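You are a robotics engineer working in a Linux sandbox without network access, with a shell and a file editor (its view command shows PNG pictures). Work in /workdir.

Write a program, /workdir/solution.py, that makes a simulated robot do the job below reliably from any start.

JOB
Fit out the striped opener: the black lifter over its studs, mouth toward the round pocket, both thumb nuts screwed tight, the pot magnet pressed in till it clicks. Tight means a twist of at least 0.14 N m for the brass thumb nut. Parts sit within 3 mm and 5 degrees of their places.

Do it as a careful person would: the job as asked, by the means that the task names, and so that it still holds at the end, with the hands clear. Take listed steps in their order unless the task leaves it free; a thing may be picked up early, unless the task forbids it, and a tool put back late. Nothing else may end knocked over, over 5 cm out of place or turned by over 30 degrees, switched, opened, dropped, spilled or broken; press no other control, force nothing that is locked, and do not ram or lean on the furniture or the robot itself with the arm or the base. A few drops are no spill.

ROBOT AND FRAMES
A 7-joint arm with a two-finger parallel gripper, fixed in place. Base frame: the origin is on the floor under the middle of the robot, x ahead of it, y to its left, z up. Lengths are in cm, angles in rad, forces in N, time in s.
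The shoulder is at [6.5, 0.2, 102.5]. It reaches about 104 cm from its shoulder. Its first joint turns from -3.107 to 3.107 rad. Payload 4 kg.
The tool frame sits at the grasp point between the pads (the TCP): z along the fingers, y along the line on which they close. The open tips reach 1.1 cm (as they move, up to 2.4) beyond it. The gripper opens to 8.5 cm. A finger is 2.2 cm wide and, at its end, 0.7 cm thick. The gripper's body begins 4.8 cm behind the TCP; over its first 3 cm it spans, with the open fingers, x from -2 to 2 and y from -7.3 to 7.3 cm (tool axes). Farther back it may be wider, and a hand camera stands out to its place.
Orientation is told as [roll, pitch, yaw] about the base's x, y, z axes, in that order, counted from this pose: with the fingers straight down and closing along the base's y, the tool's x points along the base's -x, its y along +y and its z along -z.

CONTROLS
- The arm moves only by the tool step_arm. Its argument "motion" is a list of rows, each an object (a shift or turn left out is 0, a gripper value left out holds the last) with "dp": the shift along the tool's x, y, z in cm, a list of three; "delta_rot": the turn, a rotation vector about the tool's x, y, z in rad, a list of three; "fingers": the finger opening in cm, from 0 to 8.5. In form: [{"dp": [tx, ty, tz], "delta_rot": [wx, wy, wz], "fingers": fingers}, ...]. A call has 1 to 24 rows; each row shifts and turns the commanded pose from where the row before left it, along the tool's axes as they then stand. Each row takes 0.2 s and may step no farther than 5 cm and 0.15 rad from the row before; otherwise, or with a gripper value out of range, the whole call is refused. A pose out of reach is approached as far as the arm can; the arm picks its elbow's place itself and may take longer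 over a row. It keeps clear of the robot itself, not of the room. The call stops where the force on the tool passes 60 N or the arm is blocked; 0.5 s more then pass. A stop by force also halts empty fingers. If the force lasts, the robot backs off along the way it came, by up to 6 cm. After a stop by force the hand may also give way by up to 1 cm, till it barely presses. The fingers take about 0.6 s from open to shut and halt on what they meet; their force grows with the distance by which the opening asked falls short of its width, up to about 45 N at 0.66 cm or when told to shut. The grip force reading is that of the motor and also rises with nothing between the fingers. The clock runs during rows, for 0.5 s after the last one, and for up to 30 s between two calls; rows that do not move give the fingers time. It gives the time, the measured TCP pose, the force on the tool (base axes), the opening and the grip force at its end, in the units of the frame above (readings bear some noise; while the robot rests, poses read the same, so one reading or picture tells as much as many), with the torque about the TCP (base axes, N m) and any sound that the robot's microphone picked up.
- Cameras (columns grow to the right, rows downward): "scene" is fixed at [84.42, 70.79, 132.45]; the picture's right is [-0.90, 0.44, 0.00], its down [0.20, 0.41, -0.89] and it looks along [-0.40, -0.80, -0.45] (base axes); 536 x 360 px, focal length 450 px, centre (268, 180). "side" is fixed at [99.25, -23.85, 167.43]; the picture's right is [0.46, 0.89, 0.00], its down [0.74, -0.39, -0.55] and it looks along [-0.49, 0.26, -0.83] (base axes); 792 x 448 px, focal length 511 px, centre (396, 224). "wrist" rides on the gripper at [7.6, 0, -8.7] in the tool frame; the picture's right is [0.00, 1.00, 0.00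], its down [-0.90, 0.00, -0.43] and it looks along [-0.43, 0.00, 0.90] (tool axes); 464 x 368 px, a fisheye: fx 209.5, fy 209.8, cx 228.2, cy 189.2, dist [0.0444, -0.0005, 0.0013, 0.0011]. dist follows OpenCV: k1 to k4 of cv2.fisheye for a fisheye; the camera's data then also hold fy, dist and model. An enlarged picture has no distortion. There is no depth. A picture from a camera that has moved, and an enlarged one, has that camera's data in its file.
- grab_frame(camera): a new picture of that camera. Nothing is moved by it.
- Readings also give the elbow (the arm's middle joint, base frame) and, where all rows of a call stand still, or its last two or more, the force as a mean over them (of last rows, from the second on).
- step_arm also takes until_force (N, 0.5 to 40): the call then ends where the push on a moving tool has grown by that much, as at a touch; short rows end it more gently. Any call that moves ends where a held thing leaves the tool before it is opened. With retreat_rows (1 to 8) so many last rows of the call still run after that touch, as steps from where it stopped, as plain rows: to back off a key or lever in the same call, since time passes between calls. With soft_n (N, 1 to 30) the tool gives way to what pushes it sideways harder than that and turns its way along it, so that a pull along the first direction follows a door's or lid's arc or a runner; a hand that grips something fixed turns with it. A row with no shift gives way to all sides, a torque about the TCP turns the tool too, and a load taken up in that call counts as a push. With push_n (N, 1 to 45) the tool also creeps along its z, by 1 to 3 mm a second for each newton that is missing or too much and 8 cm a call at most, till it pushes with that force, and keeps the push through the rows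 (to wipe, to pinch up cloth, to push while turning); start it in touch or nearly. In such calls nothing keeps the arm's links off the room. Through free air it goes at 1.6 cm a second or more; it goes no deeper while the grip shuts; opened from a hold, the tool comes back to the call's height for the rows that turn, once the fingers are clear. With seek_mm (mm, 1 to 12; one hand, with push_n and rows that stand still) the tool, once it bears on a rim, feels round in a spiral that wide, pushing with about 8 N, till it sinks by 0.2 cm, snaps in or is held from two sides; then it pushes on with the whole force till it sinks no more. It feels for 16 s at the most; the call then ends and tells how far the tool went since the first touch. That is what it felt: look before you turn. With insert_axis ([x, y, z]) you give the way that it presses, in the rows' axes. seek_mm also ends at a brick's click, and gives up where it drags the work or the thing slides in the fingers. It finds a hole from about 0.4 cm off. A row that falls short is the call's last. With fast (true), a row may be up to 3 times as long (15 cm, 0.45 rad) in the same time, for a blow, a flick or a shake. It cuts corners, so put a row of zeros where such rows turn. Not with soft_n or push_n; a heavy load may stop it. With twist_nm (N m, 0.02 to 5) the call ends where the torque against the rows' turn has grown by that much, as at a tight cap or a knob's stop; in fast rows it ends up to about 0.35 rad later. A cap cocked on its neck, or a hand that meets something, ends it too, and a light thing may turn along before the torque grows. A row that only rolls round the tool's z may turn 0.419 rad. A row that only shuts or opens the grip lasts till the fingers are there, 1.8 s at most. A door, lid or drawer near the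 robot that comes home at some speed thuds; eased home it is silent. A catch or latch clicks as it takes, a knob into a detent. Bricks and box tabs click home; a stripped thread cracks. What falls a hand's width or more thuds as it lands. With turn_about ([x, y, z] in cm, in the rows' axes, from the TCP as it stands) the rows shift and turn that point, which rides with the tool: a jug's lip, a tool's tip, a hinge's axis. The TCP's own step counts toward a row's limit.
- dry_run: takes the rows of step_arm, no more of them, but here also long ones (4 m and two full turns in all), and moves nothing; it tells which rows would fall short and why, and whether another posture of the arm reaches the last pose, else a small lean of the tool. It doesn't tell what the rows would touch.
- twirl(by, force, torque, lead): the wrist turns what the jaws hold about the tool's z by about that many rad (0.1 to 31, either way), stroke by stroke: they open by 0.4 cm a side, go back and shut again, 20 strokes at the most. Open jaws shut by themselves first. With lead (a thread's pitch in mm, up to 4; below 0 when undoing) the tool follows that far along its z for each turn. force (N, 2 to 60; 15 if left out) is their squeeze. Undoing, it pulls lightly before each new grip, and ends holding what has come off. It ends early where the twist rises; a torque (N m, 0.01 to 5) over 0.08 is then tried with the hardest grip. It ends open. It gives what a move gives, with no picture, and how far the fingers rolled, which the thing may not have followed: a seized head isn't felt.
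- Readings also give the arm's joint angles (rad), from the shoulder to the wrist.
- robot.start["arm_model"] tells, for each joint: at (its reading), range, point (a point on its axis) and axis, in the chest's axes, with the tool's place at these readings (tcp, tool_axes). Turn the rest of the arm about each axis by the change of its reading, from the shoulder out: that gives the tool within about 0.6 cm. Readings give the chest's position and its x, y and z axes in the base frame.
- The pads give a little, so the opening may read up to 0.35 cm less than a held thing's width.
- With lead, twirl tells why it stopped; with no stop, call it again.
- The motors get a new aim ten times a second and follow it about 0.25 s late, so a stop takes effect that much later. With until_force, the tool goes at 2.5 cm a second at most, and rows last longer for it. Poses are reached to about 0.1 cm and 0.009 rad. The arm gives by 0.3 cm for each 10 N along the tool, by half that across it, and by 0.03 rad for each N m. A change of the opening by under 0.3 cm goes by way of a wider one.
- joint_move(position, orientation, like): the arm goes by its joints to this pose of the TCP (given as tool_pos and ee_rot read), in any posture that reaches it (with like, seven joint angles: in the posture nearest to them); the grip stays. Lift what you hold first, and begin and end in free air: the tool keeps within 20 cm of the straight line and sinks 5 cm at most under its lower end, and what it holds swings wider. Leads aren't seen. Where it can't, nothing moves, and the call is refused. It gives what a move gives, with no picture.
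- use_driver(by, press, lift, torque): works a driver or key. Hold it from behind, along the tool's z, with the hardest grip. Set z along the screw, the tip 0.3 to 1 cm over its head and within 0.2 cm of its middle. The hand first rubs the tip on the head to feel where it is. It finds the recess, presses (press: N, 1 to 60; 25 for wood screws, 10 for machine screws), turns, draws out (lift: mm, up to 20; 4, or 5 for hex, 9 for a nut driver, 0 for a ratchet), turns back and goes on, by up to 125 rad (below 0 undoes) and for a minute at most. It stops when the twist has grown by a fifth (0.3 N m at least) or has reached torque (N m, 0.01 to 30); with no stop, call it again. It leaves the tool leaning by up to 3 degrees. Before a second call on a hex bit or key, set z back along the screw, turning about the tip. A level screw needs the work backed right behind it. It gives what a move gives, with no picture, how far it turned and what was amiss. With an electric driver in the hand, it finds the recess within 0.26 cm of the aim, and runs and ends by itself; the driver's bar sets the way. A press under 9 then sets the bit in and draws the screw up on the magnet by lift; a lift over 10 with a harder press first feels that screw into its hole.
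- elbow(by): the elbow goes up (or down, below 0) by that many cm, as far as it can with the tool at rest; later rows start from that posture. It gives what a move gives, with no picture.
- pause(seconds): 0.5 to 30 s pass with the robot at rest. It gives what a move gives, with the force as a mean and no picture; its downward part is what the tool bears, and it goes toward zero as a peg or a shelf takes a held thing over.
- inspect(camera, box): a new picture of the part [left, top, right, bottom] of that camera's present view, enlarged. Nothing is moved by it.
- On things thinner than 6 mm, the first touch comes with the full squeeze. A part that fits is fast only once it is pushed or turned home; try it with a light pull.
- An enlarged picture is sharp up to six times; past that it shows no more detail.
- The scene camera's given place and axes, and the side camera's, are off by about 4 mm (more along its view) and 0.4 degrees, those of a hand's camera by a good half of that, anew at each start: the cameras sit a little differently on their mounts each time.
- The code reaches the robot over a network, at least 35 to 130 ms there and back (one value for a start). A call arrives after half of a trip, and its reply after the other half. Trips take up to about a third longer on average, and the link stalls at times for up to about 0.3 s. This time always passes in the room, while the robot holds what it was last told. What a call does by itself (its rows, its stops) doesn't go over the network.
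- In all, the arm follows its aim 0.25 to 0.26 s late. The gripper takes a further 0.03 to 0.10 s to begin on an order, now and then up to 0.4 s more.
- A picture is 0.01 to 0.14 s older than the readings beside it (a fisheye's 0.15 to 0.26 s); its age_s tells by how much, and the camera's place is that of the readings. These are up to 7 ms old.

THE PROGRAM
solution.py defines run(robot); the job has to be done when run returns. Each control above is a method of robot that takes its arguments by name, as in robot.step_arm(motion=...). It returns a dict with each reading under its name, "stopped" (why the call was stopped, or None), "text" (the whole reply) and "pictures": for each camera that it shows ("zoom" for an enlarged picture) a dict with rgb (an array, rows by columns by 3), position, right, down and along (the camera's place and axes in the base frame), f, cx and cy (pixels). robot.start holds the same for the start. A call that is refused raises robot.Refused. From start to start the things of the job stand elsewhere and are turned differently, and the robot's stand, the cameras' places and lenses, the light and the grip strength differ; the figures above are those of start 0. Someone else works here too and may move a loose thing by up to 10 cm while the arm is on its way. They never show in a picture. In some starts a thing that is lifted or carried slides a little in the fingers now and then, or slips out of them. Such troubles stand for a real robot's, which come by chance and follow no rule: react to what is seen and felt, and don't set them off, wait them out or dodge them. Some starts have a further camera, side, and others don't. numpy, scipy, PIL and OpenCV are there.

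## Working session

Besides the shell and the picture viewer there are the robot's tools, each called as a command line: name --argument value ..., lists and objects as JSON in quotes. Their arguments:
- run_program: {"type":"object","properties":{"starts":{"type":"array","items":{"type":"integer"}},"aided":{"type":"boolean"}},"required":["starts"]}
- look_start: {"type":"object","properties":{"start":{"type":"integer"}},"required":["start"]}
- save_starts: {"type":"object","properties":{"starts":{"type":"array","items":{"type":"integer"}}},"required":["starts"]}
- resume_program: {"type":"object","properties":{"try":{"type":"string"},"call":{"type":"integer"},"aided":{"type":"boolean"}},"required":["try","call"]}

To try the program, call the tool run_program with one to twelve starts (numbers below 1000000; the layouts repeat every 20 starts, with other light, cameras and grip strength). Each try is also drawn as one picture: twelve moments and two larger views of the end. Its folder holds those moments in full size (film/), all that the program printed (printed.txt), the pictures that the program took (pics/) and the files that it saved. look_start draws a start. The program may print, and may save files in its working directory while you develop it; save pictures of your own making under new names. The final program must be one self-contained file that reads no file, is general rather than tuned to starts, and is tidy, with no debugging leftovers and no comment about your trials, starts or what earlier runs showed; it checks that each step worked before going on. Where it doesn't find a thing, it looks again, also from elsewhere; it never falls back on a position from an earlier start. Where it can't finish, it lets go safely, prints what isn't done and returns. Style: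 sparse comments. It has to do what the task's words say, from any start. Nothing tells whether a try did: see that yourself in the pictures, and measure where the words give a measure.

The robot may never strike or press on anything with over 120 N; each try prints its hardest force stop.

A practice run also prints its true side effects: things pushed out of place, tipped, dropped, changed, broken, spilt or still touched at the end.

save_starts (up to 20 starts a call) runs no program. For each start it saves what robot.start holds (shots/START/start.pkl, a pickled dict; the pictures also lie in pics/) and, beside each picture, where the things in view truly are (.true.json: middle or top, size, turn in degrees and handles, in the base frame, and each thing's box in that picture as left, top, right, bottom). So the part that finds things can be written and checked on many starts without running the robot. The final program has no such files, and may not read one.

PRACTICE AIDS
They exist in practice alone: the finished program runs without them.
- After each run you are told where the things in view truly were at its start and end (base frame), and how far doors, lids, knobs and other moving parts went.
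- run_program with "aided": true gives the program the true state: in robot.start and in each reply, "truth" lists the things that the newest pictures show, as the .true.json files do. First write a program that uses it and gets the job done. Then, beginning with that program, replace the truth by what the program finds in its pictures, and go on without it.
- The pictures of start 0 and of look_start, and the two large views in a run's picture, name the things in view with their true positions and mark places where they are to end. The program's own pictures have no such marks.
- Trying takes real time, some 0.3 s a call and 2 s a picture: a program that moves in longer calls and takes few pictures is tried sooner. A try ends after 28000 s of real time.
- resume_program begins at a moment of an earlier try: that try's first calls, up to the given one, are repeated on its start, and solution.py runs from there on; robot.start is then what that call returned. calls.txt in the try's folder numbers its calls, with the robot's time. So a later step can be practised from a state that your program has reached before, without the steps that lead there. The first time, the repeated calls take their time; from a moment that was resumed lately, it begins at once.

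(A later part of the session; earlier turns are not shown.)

```bash
cd /workdir && ls && cat build.sh && cat p1_vision.py
```

```text
body.py
body_collect.py
build.sh
bundle.py
cal.pkl
cal12.pkl
cal2.pkl
dev.py
dev_drop.py
ld.py
lg.sh
lib0.py
lib1.py
main.py
mont.py
p1_vision.py
p1b_parts.py
p2_arm.py
p3_job.py
pics
runs
shots
show.py
solution.py
start0
summ.py
t1.py
t10.py
t11.py
t12.py
t13.py
t14.py
t15.py
t16.py
t17.py
t18.py
t19.py
t2.py
t3.py
t4.py
t5.py
t6.py
t7.py
t8.py
t9.py
vis.py
vis0.py
x_flip.py
x_twist.py
#!/bin/sh
cd /workdir; cat p1_vision.py p1b_parts.py p2_arm.py p3_job.py > main.py; cat main.py "$@" > solution.py; python3 -m pyflakes main.py 2>/dev/null; python3 -c "import main"; wc -l main.py
"""Fits out the striped opener: lifter over the studs, two thumb nuts, pot magnet."""
import contextlib
import functools
import itertools

import cv2
import numpy as np
from scipy.ndimage import gaussian_filter1d, maximum_filter
from scipy.spatial.transform import Rotation

PI = np.pi
UP = np.array([0., 0., 1.])
TOOL_DOWN = np.diag([-1., 1., -1.])
CAMERA = np.array([7.6, 0., -8.7])
WRIST = 31.
FIXED = 1e-4
TIGHT = .14

# Opener's frame: origin in the middle of its top face, x toward the pocket. Lengths in cm.
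OUTLINE = np.array([(14, 0), (13.95, 2), (13.7, 3.6), (13, 5.3), (11.5, 6.6), (9.5, 7.2), (7.5, 7.25), (5, 6.9),
                    (2, 6.1), (0, 5.3), (-3.6, 3.65), (-4.5, 2.9), (-9.6, 2.4), (-10.6, 2.7), (-12.1, 3.45),
                    (-13.1, 3.2), (-13.7, 2.2), (-13.85, 0)])
OUTLINE = np.vstack([OUTLINE, OUTLINE[-2:0:-1] * [1, -1]])
STRIPES = (3.61, 4.49, 5.265)
STUDS = np.array([[3.55, 4.91, 0.], [3.55, -4.91, 0.]])
POCKET = np.array([10.5, 0., 0.])
HANG_HOLE = (-11.62, .72)
BENCH, STUD_HEIGHT, PITCH, PLATE, POCKET_DEPTH = -3.1, 1.4, .1, .38, .8


def unit(v):
    return v / (np.linalg.norm(v, axis=-1, keepdims=True) + 1e-12)


def turn(vector):
    return Rotation.from_rotvec(vector).as_matrix()


def rotation_vector(R):
    return Rotation.from_matrix(R).as_rotvec()


def finger_reach(opening):
    return np.interp(opening, [0, 2.2, 3.3, 5, 8.5], [2.4, 2.39, 2.3, 2.06, 1.1])


class Pose:
    def __init__(self, p, R=np.eye(3)):
        self.p, self.R = np.array(p, float), np.array(R, float)

    @staticmethod
    def level(p, yaw):
        return Pose(p, turn(UP * yaw))

    def out(self, points):
        return np.asarray(points) @ self.R.T + self.p

    def into(self, points):
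        return (np.asarray(points) - self.p) @ self.R

    def __matmul__(self, other):
        return Pose(self.out(other.p), self.R @ other.R)

    def moved(self, vector):
        return Pose(self.p + vector, self.R)

    def inverse(self):
        return Pose(-self.p @ self.R, self.R.T)

    @property
    def yaw(self):
        return np.arctan2(self.R[1, 0], self.R[0, 0])

    @property
    def tilt(self):
        return np.arccos(np.clip(self.R[2, 2], -1, 1))


def gap(a, b):
    return np.hypot(*(a.p - b.p)[:2])


class View:
    """A picture of the hand camera. mount holds the shift and turn of the camera from its given place."""

    def __init__(self, picture, tool, opening, mount):
        self.data, self.tool, self.opening, self.mount = picture, tool, opening, mount
        self.rgb = cv2.GaussianBlur(np.asarray(picture['rgb'], np.float32), (0, 0), .7)

    @property
    def camera(self):
        d, R = self.data, self.tool.R
        axes = np.array([d['right'], d['down'], d['along']], float).T
        return Pose(d['position'] + R @ self.mount[:3], turn(R @ self.mount[3:]) @ axes)

    def project(self, points):
        d, q = self.data, self.camera.into(points)
        if d.get('model') == 'fisheye':
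            r = np.hypot(q[..., 0], q[..., 1]) + 1e-9
            angle = np.arctan2(r, q[..., 2])
            scale = angle * np.polyval([*d['dist'][::-1], 1], angle ** 2) / r
        else:
            scale = 1 / np.maximum(q[..., 2], 1e-3)
        return q[..., :2] * scale[..., None] * [d['f'], d.get('fy', d['f'])] + [d['cx'] - .5, d['cy'] - .5]

    def sample(self, points):
        """Colours at a two-dimensional array of points, and whether they lie in the picture."""
        uv = np.clip(self.project(points), -9, 9999).astype(np.float32)
        inside = np.all((uv >= 0) & (uv <= np.array(self.rgb.shape[1::-1]) - 1), -1)
        return cv2.remap(self.rgb, uv[..., 0], uv[..., 1], cv2.INTER_LINEAR, borderMode=cv2.BORDER_REPLICATE), inside

    def behind_fingers(self, points):
        ray = self.tool.into(points) - CAMERA
        tip, hidden = finger_reach(self.opening), np.zeros(ray.shape[:-1], bool)
        for back in (0, .4, .8, 1.3, 2, 2.8, 3.7, 4.7, 6):
            t = (tip - back - CAMERA[2]) / np.maximum(ray[..., 2], .1)
            x, y = CAMERA[0] + t * ray[..., 0], abs(t * ray[..., 1]) - self.opening / 2
            hidden |= (t < 1) & (abs(x) < 1.2 + .05 * back) & (y > 0) & (y < .85 + .35 * back)
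        return hidden


def grid(pose, xs, ys, z=0.):
    x, y = np.meshgrid(xs, ys, indexing='ij')
    return pose.out(np.stack([x, y, np.full_like(x, z)], -1))


def grey(rgb):
    return rgb @ np.float32([.3, .5, .2])


def correlate(image, template, mask):
    """Normalised correlation with a template that counts only where mask is set."""
    mask = mask.astype(np.float32) / mask.sum()
    centred = template - (template * mask).sum()
    mean, square, product = (cv2.filter2D(a, -1, k.astype(np.float32), borderType=cv2.BORDER_REPLICATE)
                             for a, k in ((image, mask), (image * image, mask), (image, mask * centred)))
    return product / np.sqrt((np.maximum(square - mean ** 2, 0) + .01) * (mask * centred ** 2).sum())


def draw(polygons, yaw, pixel, reach):
    """Top view of (polygon, value) pairs, rows along x."""
    n = 2 * int(reach / pixel) + 1
    image = np.zeros((4 * n, 4 * n), np.float32)
    for polygon, value in polygons:
        xy = np.asarray(polygon, float) @ turn(UP * yaw)[:2, :2].T
        cv2.fillPoly(image, [np.int32(np.round(xy[:, ::-1] * 4 / pixel + 2 * n - .5))], value)
    return cv2.resize(image, (n, n), interpolation=cv2.INTER_AREA)


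def box(x0, x1, y0, y1):
    return np.array([(x0, y0), (x1, y0), (x1, y1), (x0, y1)], float)


def disc(x, y, radius, n=24):
    a = np.arange(n) * 2 * PI / n
    return np.stack([x + radius * np.cos(a), y + radius * np.sin(a)], 1)


# An edge is a row of: point, tangent, direction toward its brighter side (zero where that isn't known).
def line(a, b, n, bright=(0, 0, 0)):
    a, b = np.array(a, float), np.array(b, float)
    return np.hstack([np.linspace(a, b, n), np.tile(unit(b - a), (n, 1)), np.tile(bright, (n, 1))])


def circle(centre, radius, n, bright_outside=False):
    radial = np.c_[disc(0, 0, 1, n), np.zeros(n)]
    return np.hstack([centre + radius * radial, np.cross(UP, radial), radial * bright_outside])


def opener_edges(eye):
    edges = [circle([HANG_HOLE[0], 0, 0], HANG_HOLE[1], 60, True), circle(POCKET, 1.265, 40, True)]
    for side in (1, -1):
        for y, first, sign in zip(STRIPES, (-2.5, -.8, 1.3), (-1, 1, -1)):
            edges.append(line([first, side * y, 0], [12.2, side * y, 0], 30, [0, side * sign, 0]))
    return np.vstack(edges)


def find_edges(view, model, pose, width, smooth=.025):
    """Model edges with the direction across them, and the offset and strength of the picture's edge there."""
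    eye = view.camera.p
    edges = model(pose.into(eye))
    points, tangent, bright = pose.out(edges[:, :3]), edges[:, 3:6] @ pose.R.T, edges[:, 6:] @ pose.R.T
    across = unit(np.cross(tangent, points - eye))
    sign = np.sign(np.sum(across * bright, 1))
    step = max(width / 25, .008)
    offsets = np.arange(-int(width / step) - 6, int(width / step) + 7) * step
    rgb, inside = view.sample(points[:, None] + offsets[:, None] * across[:, None])
    sigma = max(smooth / step, 1.)
    slope = gaussian_filter1d(rgb, sigma, axis=1, order=1) * sigma * 2.5
    level = gaussian_filter1d(grey(rgb), 4 * sigma, axis=1) + 25
    tint = slope - grey(slope)[..., None] * rgb / (grey(rgb)[..., None] + 5)
    free = np.sqrt(grey(slope) ** 2 + 2 * np.sum(tint ** 2, -1))
    strength = np.where(sign[:, None] == 0, free, sign[:, None] * grey(slope))
    peak = np.zeros(strength.shape, bool)
    peak[:, 5:-5] = (strength[:, 5:-5] >= strength[:, 4:-6]) & (strength[:, 5:-5] > strength[:, 6:-4])
    merit = np.where(peak, np.tanh(strength / level / .3) * np.exp(-.7 * (offsets / width) ** 2), 0)
    rows, best = np.arange(len(points)), np.clip(merit.argmax(1), 1, len(offsets) - 2)
    a, b, c = (strength[rows, best + k] for k in (-1, 0, 1))
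    offset = offsets[best] + step * np.clip(.5 * (a - c) / np.minimum(a - 2 * b + c, -1e-6), -.5, .5)
    weight = np.tanh(np.maximum(b, 0) / level[rows, best] / .15) * (merit[rows, best] > 0)
    keep = inside.all(1) & ~view.behind_fingers(points)
    return points[keep], across[keep], offset[keep], weight[keep]


def fit(views, model, pose, spread, widths, axes=np.eye(3), calibrate=False):
    """Pose that lays the model on the pictures' edges, and how well each of its edges is found there (0 to 1).

    spread: how far the pose may be from the given one, along and about the axes.
    With calibrate, the camera's mount is corrected as well."""
    mount, moved = views[0].mount, np.zeros(6)
    prior = np.r_[1 / np.square(spread), 1 / np.square([.3] * 3 + [.006] * 3) if calibrate else [1e12] * 6]
    for width in widths:
        rows, offsets, weights = [], [], []
        for view in views:
            points, across, offset, weight = find_edges(view, model, pose, width, max(.025, width / 8))
            lever = np.cross(points - view.camera.p, across)
            rows.append(np.hstack([across @ axes, np.cross(points - pose.p, across) @ axes,
                                   -across @ view.tool.R, -lever @ view.tool.R]))
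            offsets.append(offset)
            weights.append(weight)
        J, offset, weight = np.vstack(rows), np.concatenate(offsets), np.concatenate(weights)
        if len(offset) < 20:
            return pose, np.zeros(20)
        change, drift = np.zeros(12), np.r_[moved, mount * calibrate]
        for scale in np.geomspace(width, max(width / 6, .02), 5):
            w = weight / (1 + ((offset - J @ change) / scale) ** 2) ** 2 / .05 ** 2
            change = np.linalg.solve(J.T @ (J * w[:, None]) + np.diag(prior), J.T @ (w * offset) - prior * drift)
        pose = Pose(pose.p + axes @ change[:3], turn(axes @ change[3:6]) @ pose.R)
        moved += change[:6]
        if calibrate:
            mount += change[6:]
    return pose, weight * np.exp(-.5 * ((offset - J @ change) / .04) ** 2)


def spot_opener(view):
    """Rough pose of the opener from its pattern, over all turns and a range of heights."""
    eye, pixel = view.camera.p, .5
    pattern = [(box(-2.5, -1.4, -3.3, 3.3), -.3), (disc(HANG_HOLE[0], 0, HANG_HOLE[1]), -1)]
    for s in (1, -1):
        pattern += [(box(-4, 14, s * STRIPES[0], s * STRIPES[1]), -1), (box(-1, 14, s * STRIPES[2], s * 8), -1)]
    yaws = np.radians(np.arange(0, 360, 5))
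    templates = [(cv2.GaussianBlur(draw(pattern, y, pixel, 15), (0, 0), .6), draw([(OUTLINE, 1)], y, pixel, 15) > .9)
                 for y in yaws]
    best = (-1, None)
    for drop in np.geomspace(24, 54, 15):
        span = np.arange(-.9 * drop - 8, .9 * drop + 8, pixel)
        points = grid(Pose(eye), span, span, -drop)
        rgb, inside = view.sample(points)
        image = cv2.GaussianBlur(np.log(grey(rgb) + 20), (0, 0), .6)
        lit = cv2.blur(np.float32(inside & (grey(rgb) > 70) & ~view.behind_fingers(points)), (21, 21)) > .6
        for yaw, (template, mask) in zip(yaws, templates):
            match = correlate(image, template, mask) * lit
            at = np.unravel_index(match.argmax(), match.shape)
            if match[at] > best[0]:
                best = (match[at], Pose.level(points[at], yaw))
    return best
```

```bash
cd /workdir && cat p1b_parts.py
```

```text
def rounded(x0, x1, y, radius):
    ring = disc(0, 0, radius, 16)
    return np.vstack([ring + [cx, cy] for cx in (x0 + radius, x1 - radius) for cy in (radius - y, y - radius)])


def prism(*levels):
    """Corners of a convex body from (outline, height) pairs."""
    hulls = [(cv2.convexHull(np.float32(outline))[:, 0], z) for outline, z in levels]
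    return np.vstack([np.c_[hull, np.full(len(hull), z)] for hull, z in hulls])


def drum(*profile):
    return prism(*[(disc(0, 0, radius, 32), z) for radius, z in profile])


def silhouette(pieces, eye, spacing, dark=False):
    """Edges along the outline of convex pieces as seen from eye."""
    along = unit(-eye)
    side = unit(np.cross(along, np.eye(3)[np.argmin(abs(along))]))
    plane = np.array([side, np.cross(along, side)]).T

    def flat(points):
        return np.float32((points - eye) @ plane / ((points - eye) @ along)[:, None] * np.linalg.norm(eye))

    rims = [piece[cv2.convexHull(flat(piece), returnPoints=False)[:, 0]] for piece in pieces]
    groups = []
    for rim in rims:
        ends = np.vstack([rim, rim[:1]])
        run = np.r_[0, np.cumsum(np.linalg.norm(np.diff(flat(ends), axis=0), axis=1))]
        at = np.arange(spacing / 2, run[-1], spacing)
        points = np.stack([np.interp(at, run, column) for column in ends.T], 1)
        tangent = unit(np.diff(ends, axis=0))[np.searchsorted(run, at) - 1]
        across = unit(np.cross(tangent, points - eye))
        edges = np.hstack([points, tangent, dark * across * np.sign(np.sum(across * (points - rim.mean(0)), 1))[:, None]])
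        for outline in (flat(other) for other in rims if other is not rim):
            edges = edges[np.array([cv2.pointPolygonTest(outline, (float(u), float(v)), True) < -.08
                                    for u, v in flat(edges[:, :3])], bool)]
        groups.append(edges)
    return np.vstack(groups)


def near_rim(eye, radius, z):
    """The part of an end's rim that lies inside the outline."""
    rim = circle([0, 0, z], radius, 30)
    return rim[rim[:, :2] @ eye[:2] > .3 * radius * np.linalg.norm(eye)]


def nut_edges(eye):
    edges, up = [silhouette(NUT.pieces, eye, .16)], unit(eye)[2]
    if up > .3:
        edges += [near_rim(eye, 1.05, .8), circle([0, 0, .85], .3, 24, True)]
    if up < -.3:
        edges += [near_rim(eye, 1.05, -.43), circle([0, 0, -.85], .37, 20), silhouette(NUT.pieces[1:], eye, .16)]
    return np.vstack(edges)


def magnet_edges(eye):
    edges, up = [silhouette(MAGNET.pieces, eye, .16)], unit(eye)[2]
    if up > .15:
        edges.append(circle([0, 0, .62], 1.015, 40, True))
    if up < -.3:
        edges.append(near_rim(eye, 1.19, -.6))
    return np.vstack(edges)


def lifter_edges(eye):
    edges = [silhouette(LIFTER.pieces, eye, .3, dark=True)]
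    for y in STUDS[:, 1] if abs(unit(eye)[2]) > .6 else ():
        hole = circle([0, y, 0], .33, 20, True) * np.repeat([1, 1, -1], 3)
        wall_shows = np.sum(hole[:, 6:] * (eye - hole[:, :3]), 1) > 0
        hole[:, 2] = PLATE * (wall_shows != (eye[2] > 0)) - 1.1
        edges.append(hole)
    return np.vstack(edges)


def site_edges(eye):
    """The opener's edges and those of its studs."""
    edges = [opener_edges(eye)]
    for foot in STUDS:
        stud = np.vstack([silhouette([drum((.28, .3), (.28, 1.32), (.21, 1.4))], eye - foot, .08),
                          circle(UP * STUD_HEIGHT, .21, 16)])
        edges.append(stud[stud[:, 2] > .5] + np.r_[foot, np.zeros(6)])
    return np.vstack(edges)


def chroma(rgb):
    log = np.log(rgb + 12)
    return log[..., 0] - log[..., 1], log[..., 1] - log[..., 2]


def warmth(views, point):
    """How much redder than blue the pictures are about the point."""
    span = np.linspace(-.7, .7, 7)
    return np.median([sum(chroma(view.sample(grid(Pose(point, view.camera.R), span, span))[0])) for view in views])


def brass_colour(rgb):
    red, yellow = chroma(rgb)
    return np.clip((yellow - .8 * red - .15) / .35, 0, 1)


def steel_colour(rgb):
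    return np.clip(1.3 - np.hypot(*chroma(rgb)) / .3, .2, 1)


def black_colour(rgb):
    return steel_colour(rgb) * np.clip((150 - grey(rgb)) / 60, 0, 1)


class Part:
    """Origin in the middle of the piece that is gripped, z up when it stands as it is to be fitted."""

    def __init__(self, edges, colour, pieces, width, tip_height):
        self.edges, self.colour, self.pieces = edges, colour, pieces
        self.width, self.tip_height = width, tip_height
        self.corners = np.vstack(pieces)
        self.body = np.vstack([self.corners * [k, k, 1] for k in (1, .75, .5, .25)])
        self.radius = np.linalg.norm(self.corners, axis=1).max()
        self.round = self.radius < 2

    def rest_height(self, R):
        return -(self.corners @ R[2]).min()

    def attitudes(self, tipped):
        """Ways in which it may lie: upright, and with tipped also the others."""
        ways = [(0, 1), (PI, 1), (PI / 2, 16), (.94, 12), (PI - .7, 8)] if self.round else [(0, 72)]
        return [turn(UP * 2 * PI * k / n) @ turn([0, tilt, 0])
                for tilt, n in (ways if tipped else ways[:1]) for k in range(n)]


NUT = Part(nut_edges, brass_colour,
           [drum((1.03, -.45), (1.08, -.39), (1.08, .78), (1.03, .85)), drum((.72, -.85), (.78, -.79), (.78, -.45))], 2.15, .5)
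MAGNET = Part(magnet_edges, steel_colour,
              [drum((1.11, -.6), (1.23, -.48), (1.23, .53), (1.16, .6))], 2.45, .5)
LIFTER = Part(lifter_edges, black_colour,
              [prism(*[(rounded(-1.405, 1.405, 6.11, .72), z) for z in (-1.1, PLATE - 1.1)]),
               prism(*[(rounded(-1.55 + k, 1.55 - k, 1.87 - k, .42 - k), z)
                       for k, z in ((.15, -1.1), (0, -.3), (0, .8), (.25, 1.1))]),
               prism(*[(box(1.3, 3.35, -1.58, 1.58), z) for z in (-1.1, PLATE - 1.1)]),
               prism(*[(box(2.9, 3.3, -1.17, 1.17), z) for z in (-1., -.3)])], 3.8, .8)


class Bench:
    """Height map of the jig, the opener and the given (part, pose) pairs. Tools lie behind the track."""
    PIXEL, CORNER, SHAPE = .1, np.array([-70., -30.]), (1250, 800)
    HOLLOWS = [(box(-70, 34, 13.05, 14.95), BENCH - 1), (disc(*POCKET[:2], 1.3), -POCKET_DEPTH)]
    BODIES = [(box(-16.4, 16.5, -8.9, 8.9), -1.9), (OUTLINE, 0.), (box(-20, 45, 21.5, 50), 12.)]
    for s in (1, -1):
        BODIES += [(box(-2.3, 11.4, s * 7.2, s * 8.6), -.3), (box(s * 13.5, s * 15.4, -2.5, 2.5), -.3),
                   (disc(-7.4, s * 3.05, .6), -.3), (disc(*STUDS[0, :2] * [1, s], .35), STUD_HEIGHT)]

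    def __init__(self, opener, things=()):
        self.opener, self.maps = opener, {0: np.full(self.SHAPE, BENCH, np.float32)}
        pieces = [opener.into(pose.out(piece)) for part, pose in things for piece in part.pieces]
        for outline, top in sorted(self.BODIES, key=lambda body: body[1]) + self.HOLLOWS:
            cv2.fillPoly(self.maps[0], [self.cells(outline)[:, ::-1]], float(top))
        for piece in pieces:
            layer = np.full(self.SHAPE, -9, np.float32)
            cv2.fillPoly(layer, [cv2.convexHull(self.cells(piece)[:, ::-1].copy())], float(piece[:, 2].max()))
            self.maps[0] = np.maximum(self.maps[0], layer)

    def cells(self, points):
        return np.int32(np.clip(np.round((points[..., :2] - self.CORNER) / self.PIXEL), 0, np.subtract(self.SHAPE, 1)))

    def height(self, points, margin=0.):
        """Height of the highest thing within margin of each point; of the lowest where margin is below 0."""
        n = int(round(margin / self.PIXEL))
        if n not in self.maps:
            kernel = cv2.getStructuringElement(cv2.MORPH_ELLIPSE, (2 * abs(n) + 1,) * 2)
            self.maps[n] = (cv2.dilate if n > 0 else cv2.erode)(self.maps[0], kernel)
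        cell = self.cells(self.opener.into(points))
        return self.maps[n][cell[..., 0], cell[..., 1]] + self.opener.p[2]

    def misfit(self, part, pose):
        """How far the part would be sunk into things at that pose, or hang in the air."""
        corners, body = pose.out(part.corners), pose.out(part.body)
        return max((self.height(corners, -.4) - corners[:, 2]).max(), (body[:, 2] - self.height(body, .3)).min(), 0)

    def crowding(self, points):
        """Above 10 where the points would run into something, 0 where they are well clear."""
        return sum(weight * np.clip((self.height(points, margin) + .1 - points[:, 2]).max() / .3, 0, 1)
                   for margin, weight in ((0, 20), (.2, 3), (.4, 1.5), (.7, .5)))


def edge_maps(rgb, longest):
    """For 16 directions: how clearly the picture changes that way, and how clearly it brightens.

    Lines along the bench that are longer than longest pixels don't count."""
    layers = [np.log(grey(rgb) + 25), *chroma(rgb)]
    slopes = np.array([np.gradient(cv2.GaussianBlur(layer, (0, 0), .8)) for layer in layers])
    signed, free = [], []
    for k, angle in enumerate(np.arange(16) * PI / 8):
        along = slopes[:, 0] * np.cos(angle) + slopes[:, 1] * np.sin(angle)
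        aside = abs(slopes[:, 1] * np.cos(angle) - slopes[:, 0] * np.sin(angle))
        bar = np.ones((longest, 1) if 2 <= k % 8 <= 6 else (1, longest))
        for maps, strength in ((signed, along[0] - .7 * aside[0]), (free, (abs(along) - .7 * aside).max(0))):
            edge = cv2.dilate(np.float32(np.tanh(np.maximum(strength, 0) / .06)), np.ones((2, 2)))
            maps.append(edge - .8 * cv2.morphologyEx(edge, cv2.MORPH_OPEN, bar))
    return np.array([free, signed])


def spot(view, bench, part, area, tipped=False):
    """(score, pose) for what looks like the part within area (x0, x1, y0, y1 in the opener's frame)."""
    opener, found = bench.opener, []
    pixel = .1 if part.round else .2
    pad = int(part.radius / pixel) + 2
    for level, limits in ((BENCH, (-50, 35, -14, 23)), (-1.9, (-17, 17, -9.5, 9.5)), (0., (-16, 16, -9, 9))):
        low, high = np.maximum(area[::2], limits[::2]), np.minimum(area[1::2], limits[1::2])
        if (high - low).min() < .3:
            continue
        xs, ys = (np.arange(a - pad * pixel, b + pad * pixel, pixel) for a, b in zip(low, high))
        inner, last_z = np.s_[pad:len(xs) - pad, pad:len(ys) - pad], None
        for R in part.attitudes(tipped):
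            edges = part.edges(R.T @ UP * 60)
            offsets, centre_z = edges[:, :3] @ R.T, level + part.rest_height(R)
            z = round(centre_z + np.median(offsets[:, 2]), 1)
            if last_z is None or abs(z - last_z) > .25:
                points, last_z = grid(opener, xs, ys, z), z
                rgb, inside = view.sample(points)
                shows = np.float32(inside & ~view.behind_fingers(points))
                maps, colour = edge_maps(rgb, 2 * pad + 15) * shows, np.float32(part.colour(rgb) * shows)
                ground = bench.height(points[inner]) - opener.p[2]
                ground = np.clip(ground, BENCH, 0)
                borne = cv2.dilate(np.uint8(abs(ground - level) < .5), np.ones((pad, pad))) > 0
                borne &= ground < level + (.5 if part.round else 2)
            across = np.where(edges[:, 6:].any(1, keepdims=True), edges[:, 6:] @ R.T, np.cross(edges[:, 3:6] @ R.T, UP))
            bins = np.round(np.arctan2(across[:, 1], across[:, 0]) * 8 / PI).astype(int) % 16
            cells = np.round(offsets[:, :2] / pixel).astype(int) + pad
            rows, columns = ground.shape
            shape = sum(maps[int(signed), b, i:i + rows, j:j + columns]
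                        for signed, b, (i, j) in zip(edges[:, 6:].any(1), bins, cells)) / len(cells)
            inward = pad + np.round((cells[::4] - pad) * .6).astype(int)
            tone = sum(colour[i:i + rows, j:j + columns] for i, j in inward) / len(inward)
            score = shape * np.sqrt(tone) * borne
            for i, j in np.argwhere((score > .25) & (score == maximum_filter(score, 15))):
                found.append((float(score[i, j]), opener @ Pose([xs[i + pad], ys[j + pad], centre_z], R)))
    return sorted(found, key=lambda hit: -hit[0])


def distinct(hits, apart):
    """The best hit of each place."""
    kept = []
    for hit in sorted(hits, key=lambda hit: -hit[0]):
        if all(gap(hit[1], other[1]) > apart for other in kept):
            kept.append(hit)
    return kept


def evidence(match):
    return np.sum(match - .35)


def best_fit(views, bench, part, guesses):
    """The pose that explains the most edges, starting from each of the guesses, and the share of edges found."""
    def refine(poses, widths):
        fits = [fit(views, part.edges, pose, [.5] * 3 + [.3] * 3, widths) for pose in poses]
        fits = [(pose, match - .5 * max(bench.misfit(part, pose) - .25, 0)) for pose, match in fits]
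        return sorted(fits, key=lambda result: -evidence(result[1]))

    pose, match = refine([pose for pose, _ in refine(guesses, (.5, .3, .2, .12))[:5]], (.2, .12, .08))[0]
    return pose, match.mean()
```

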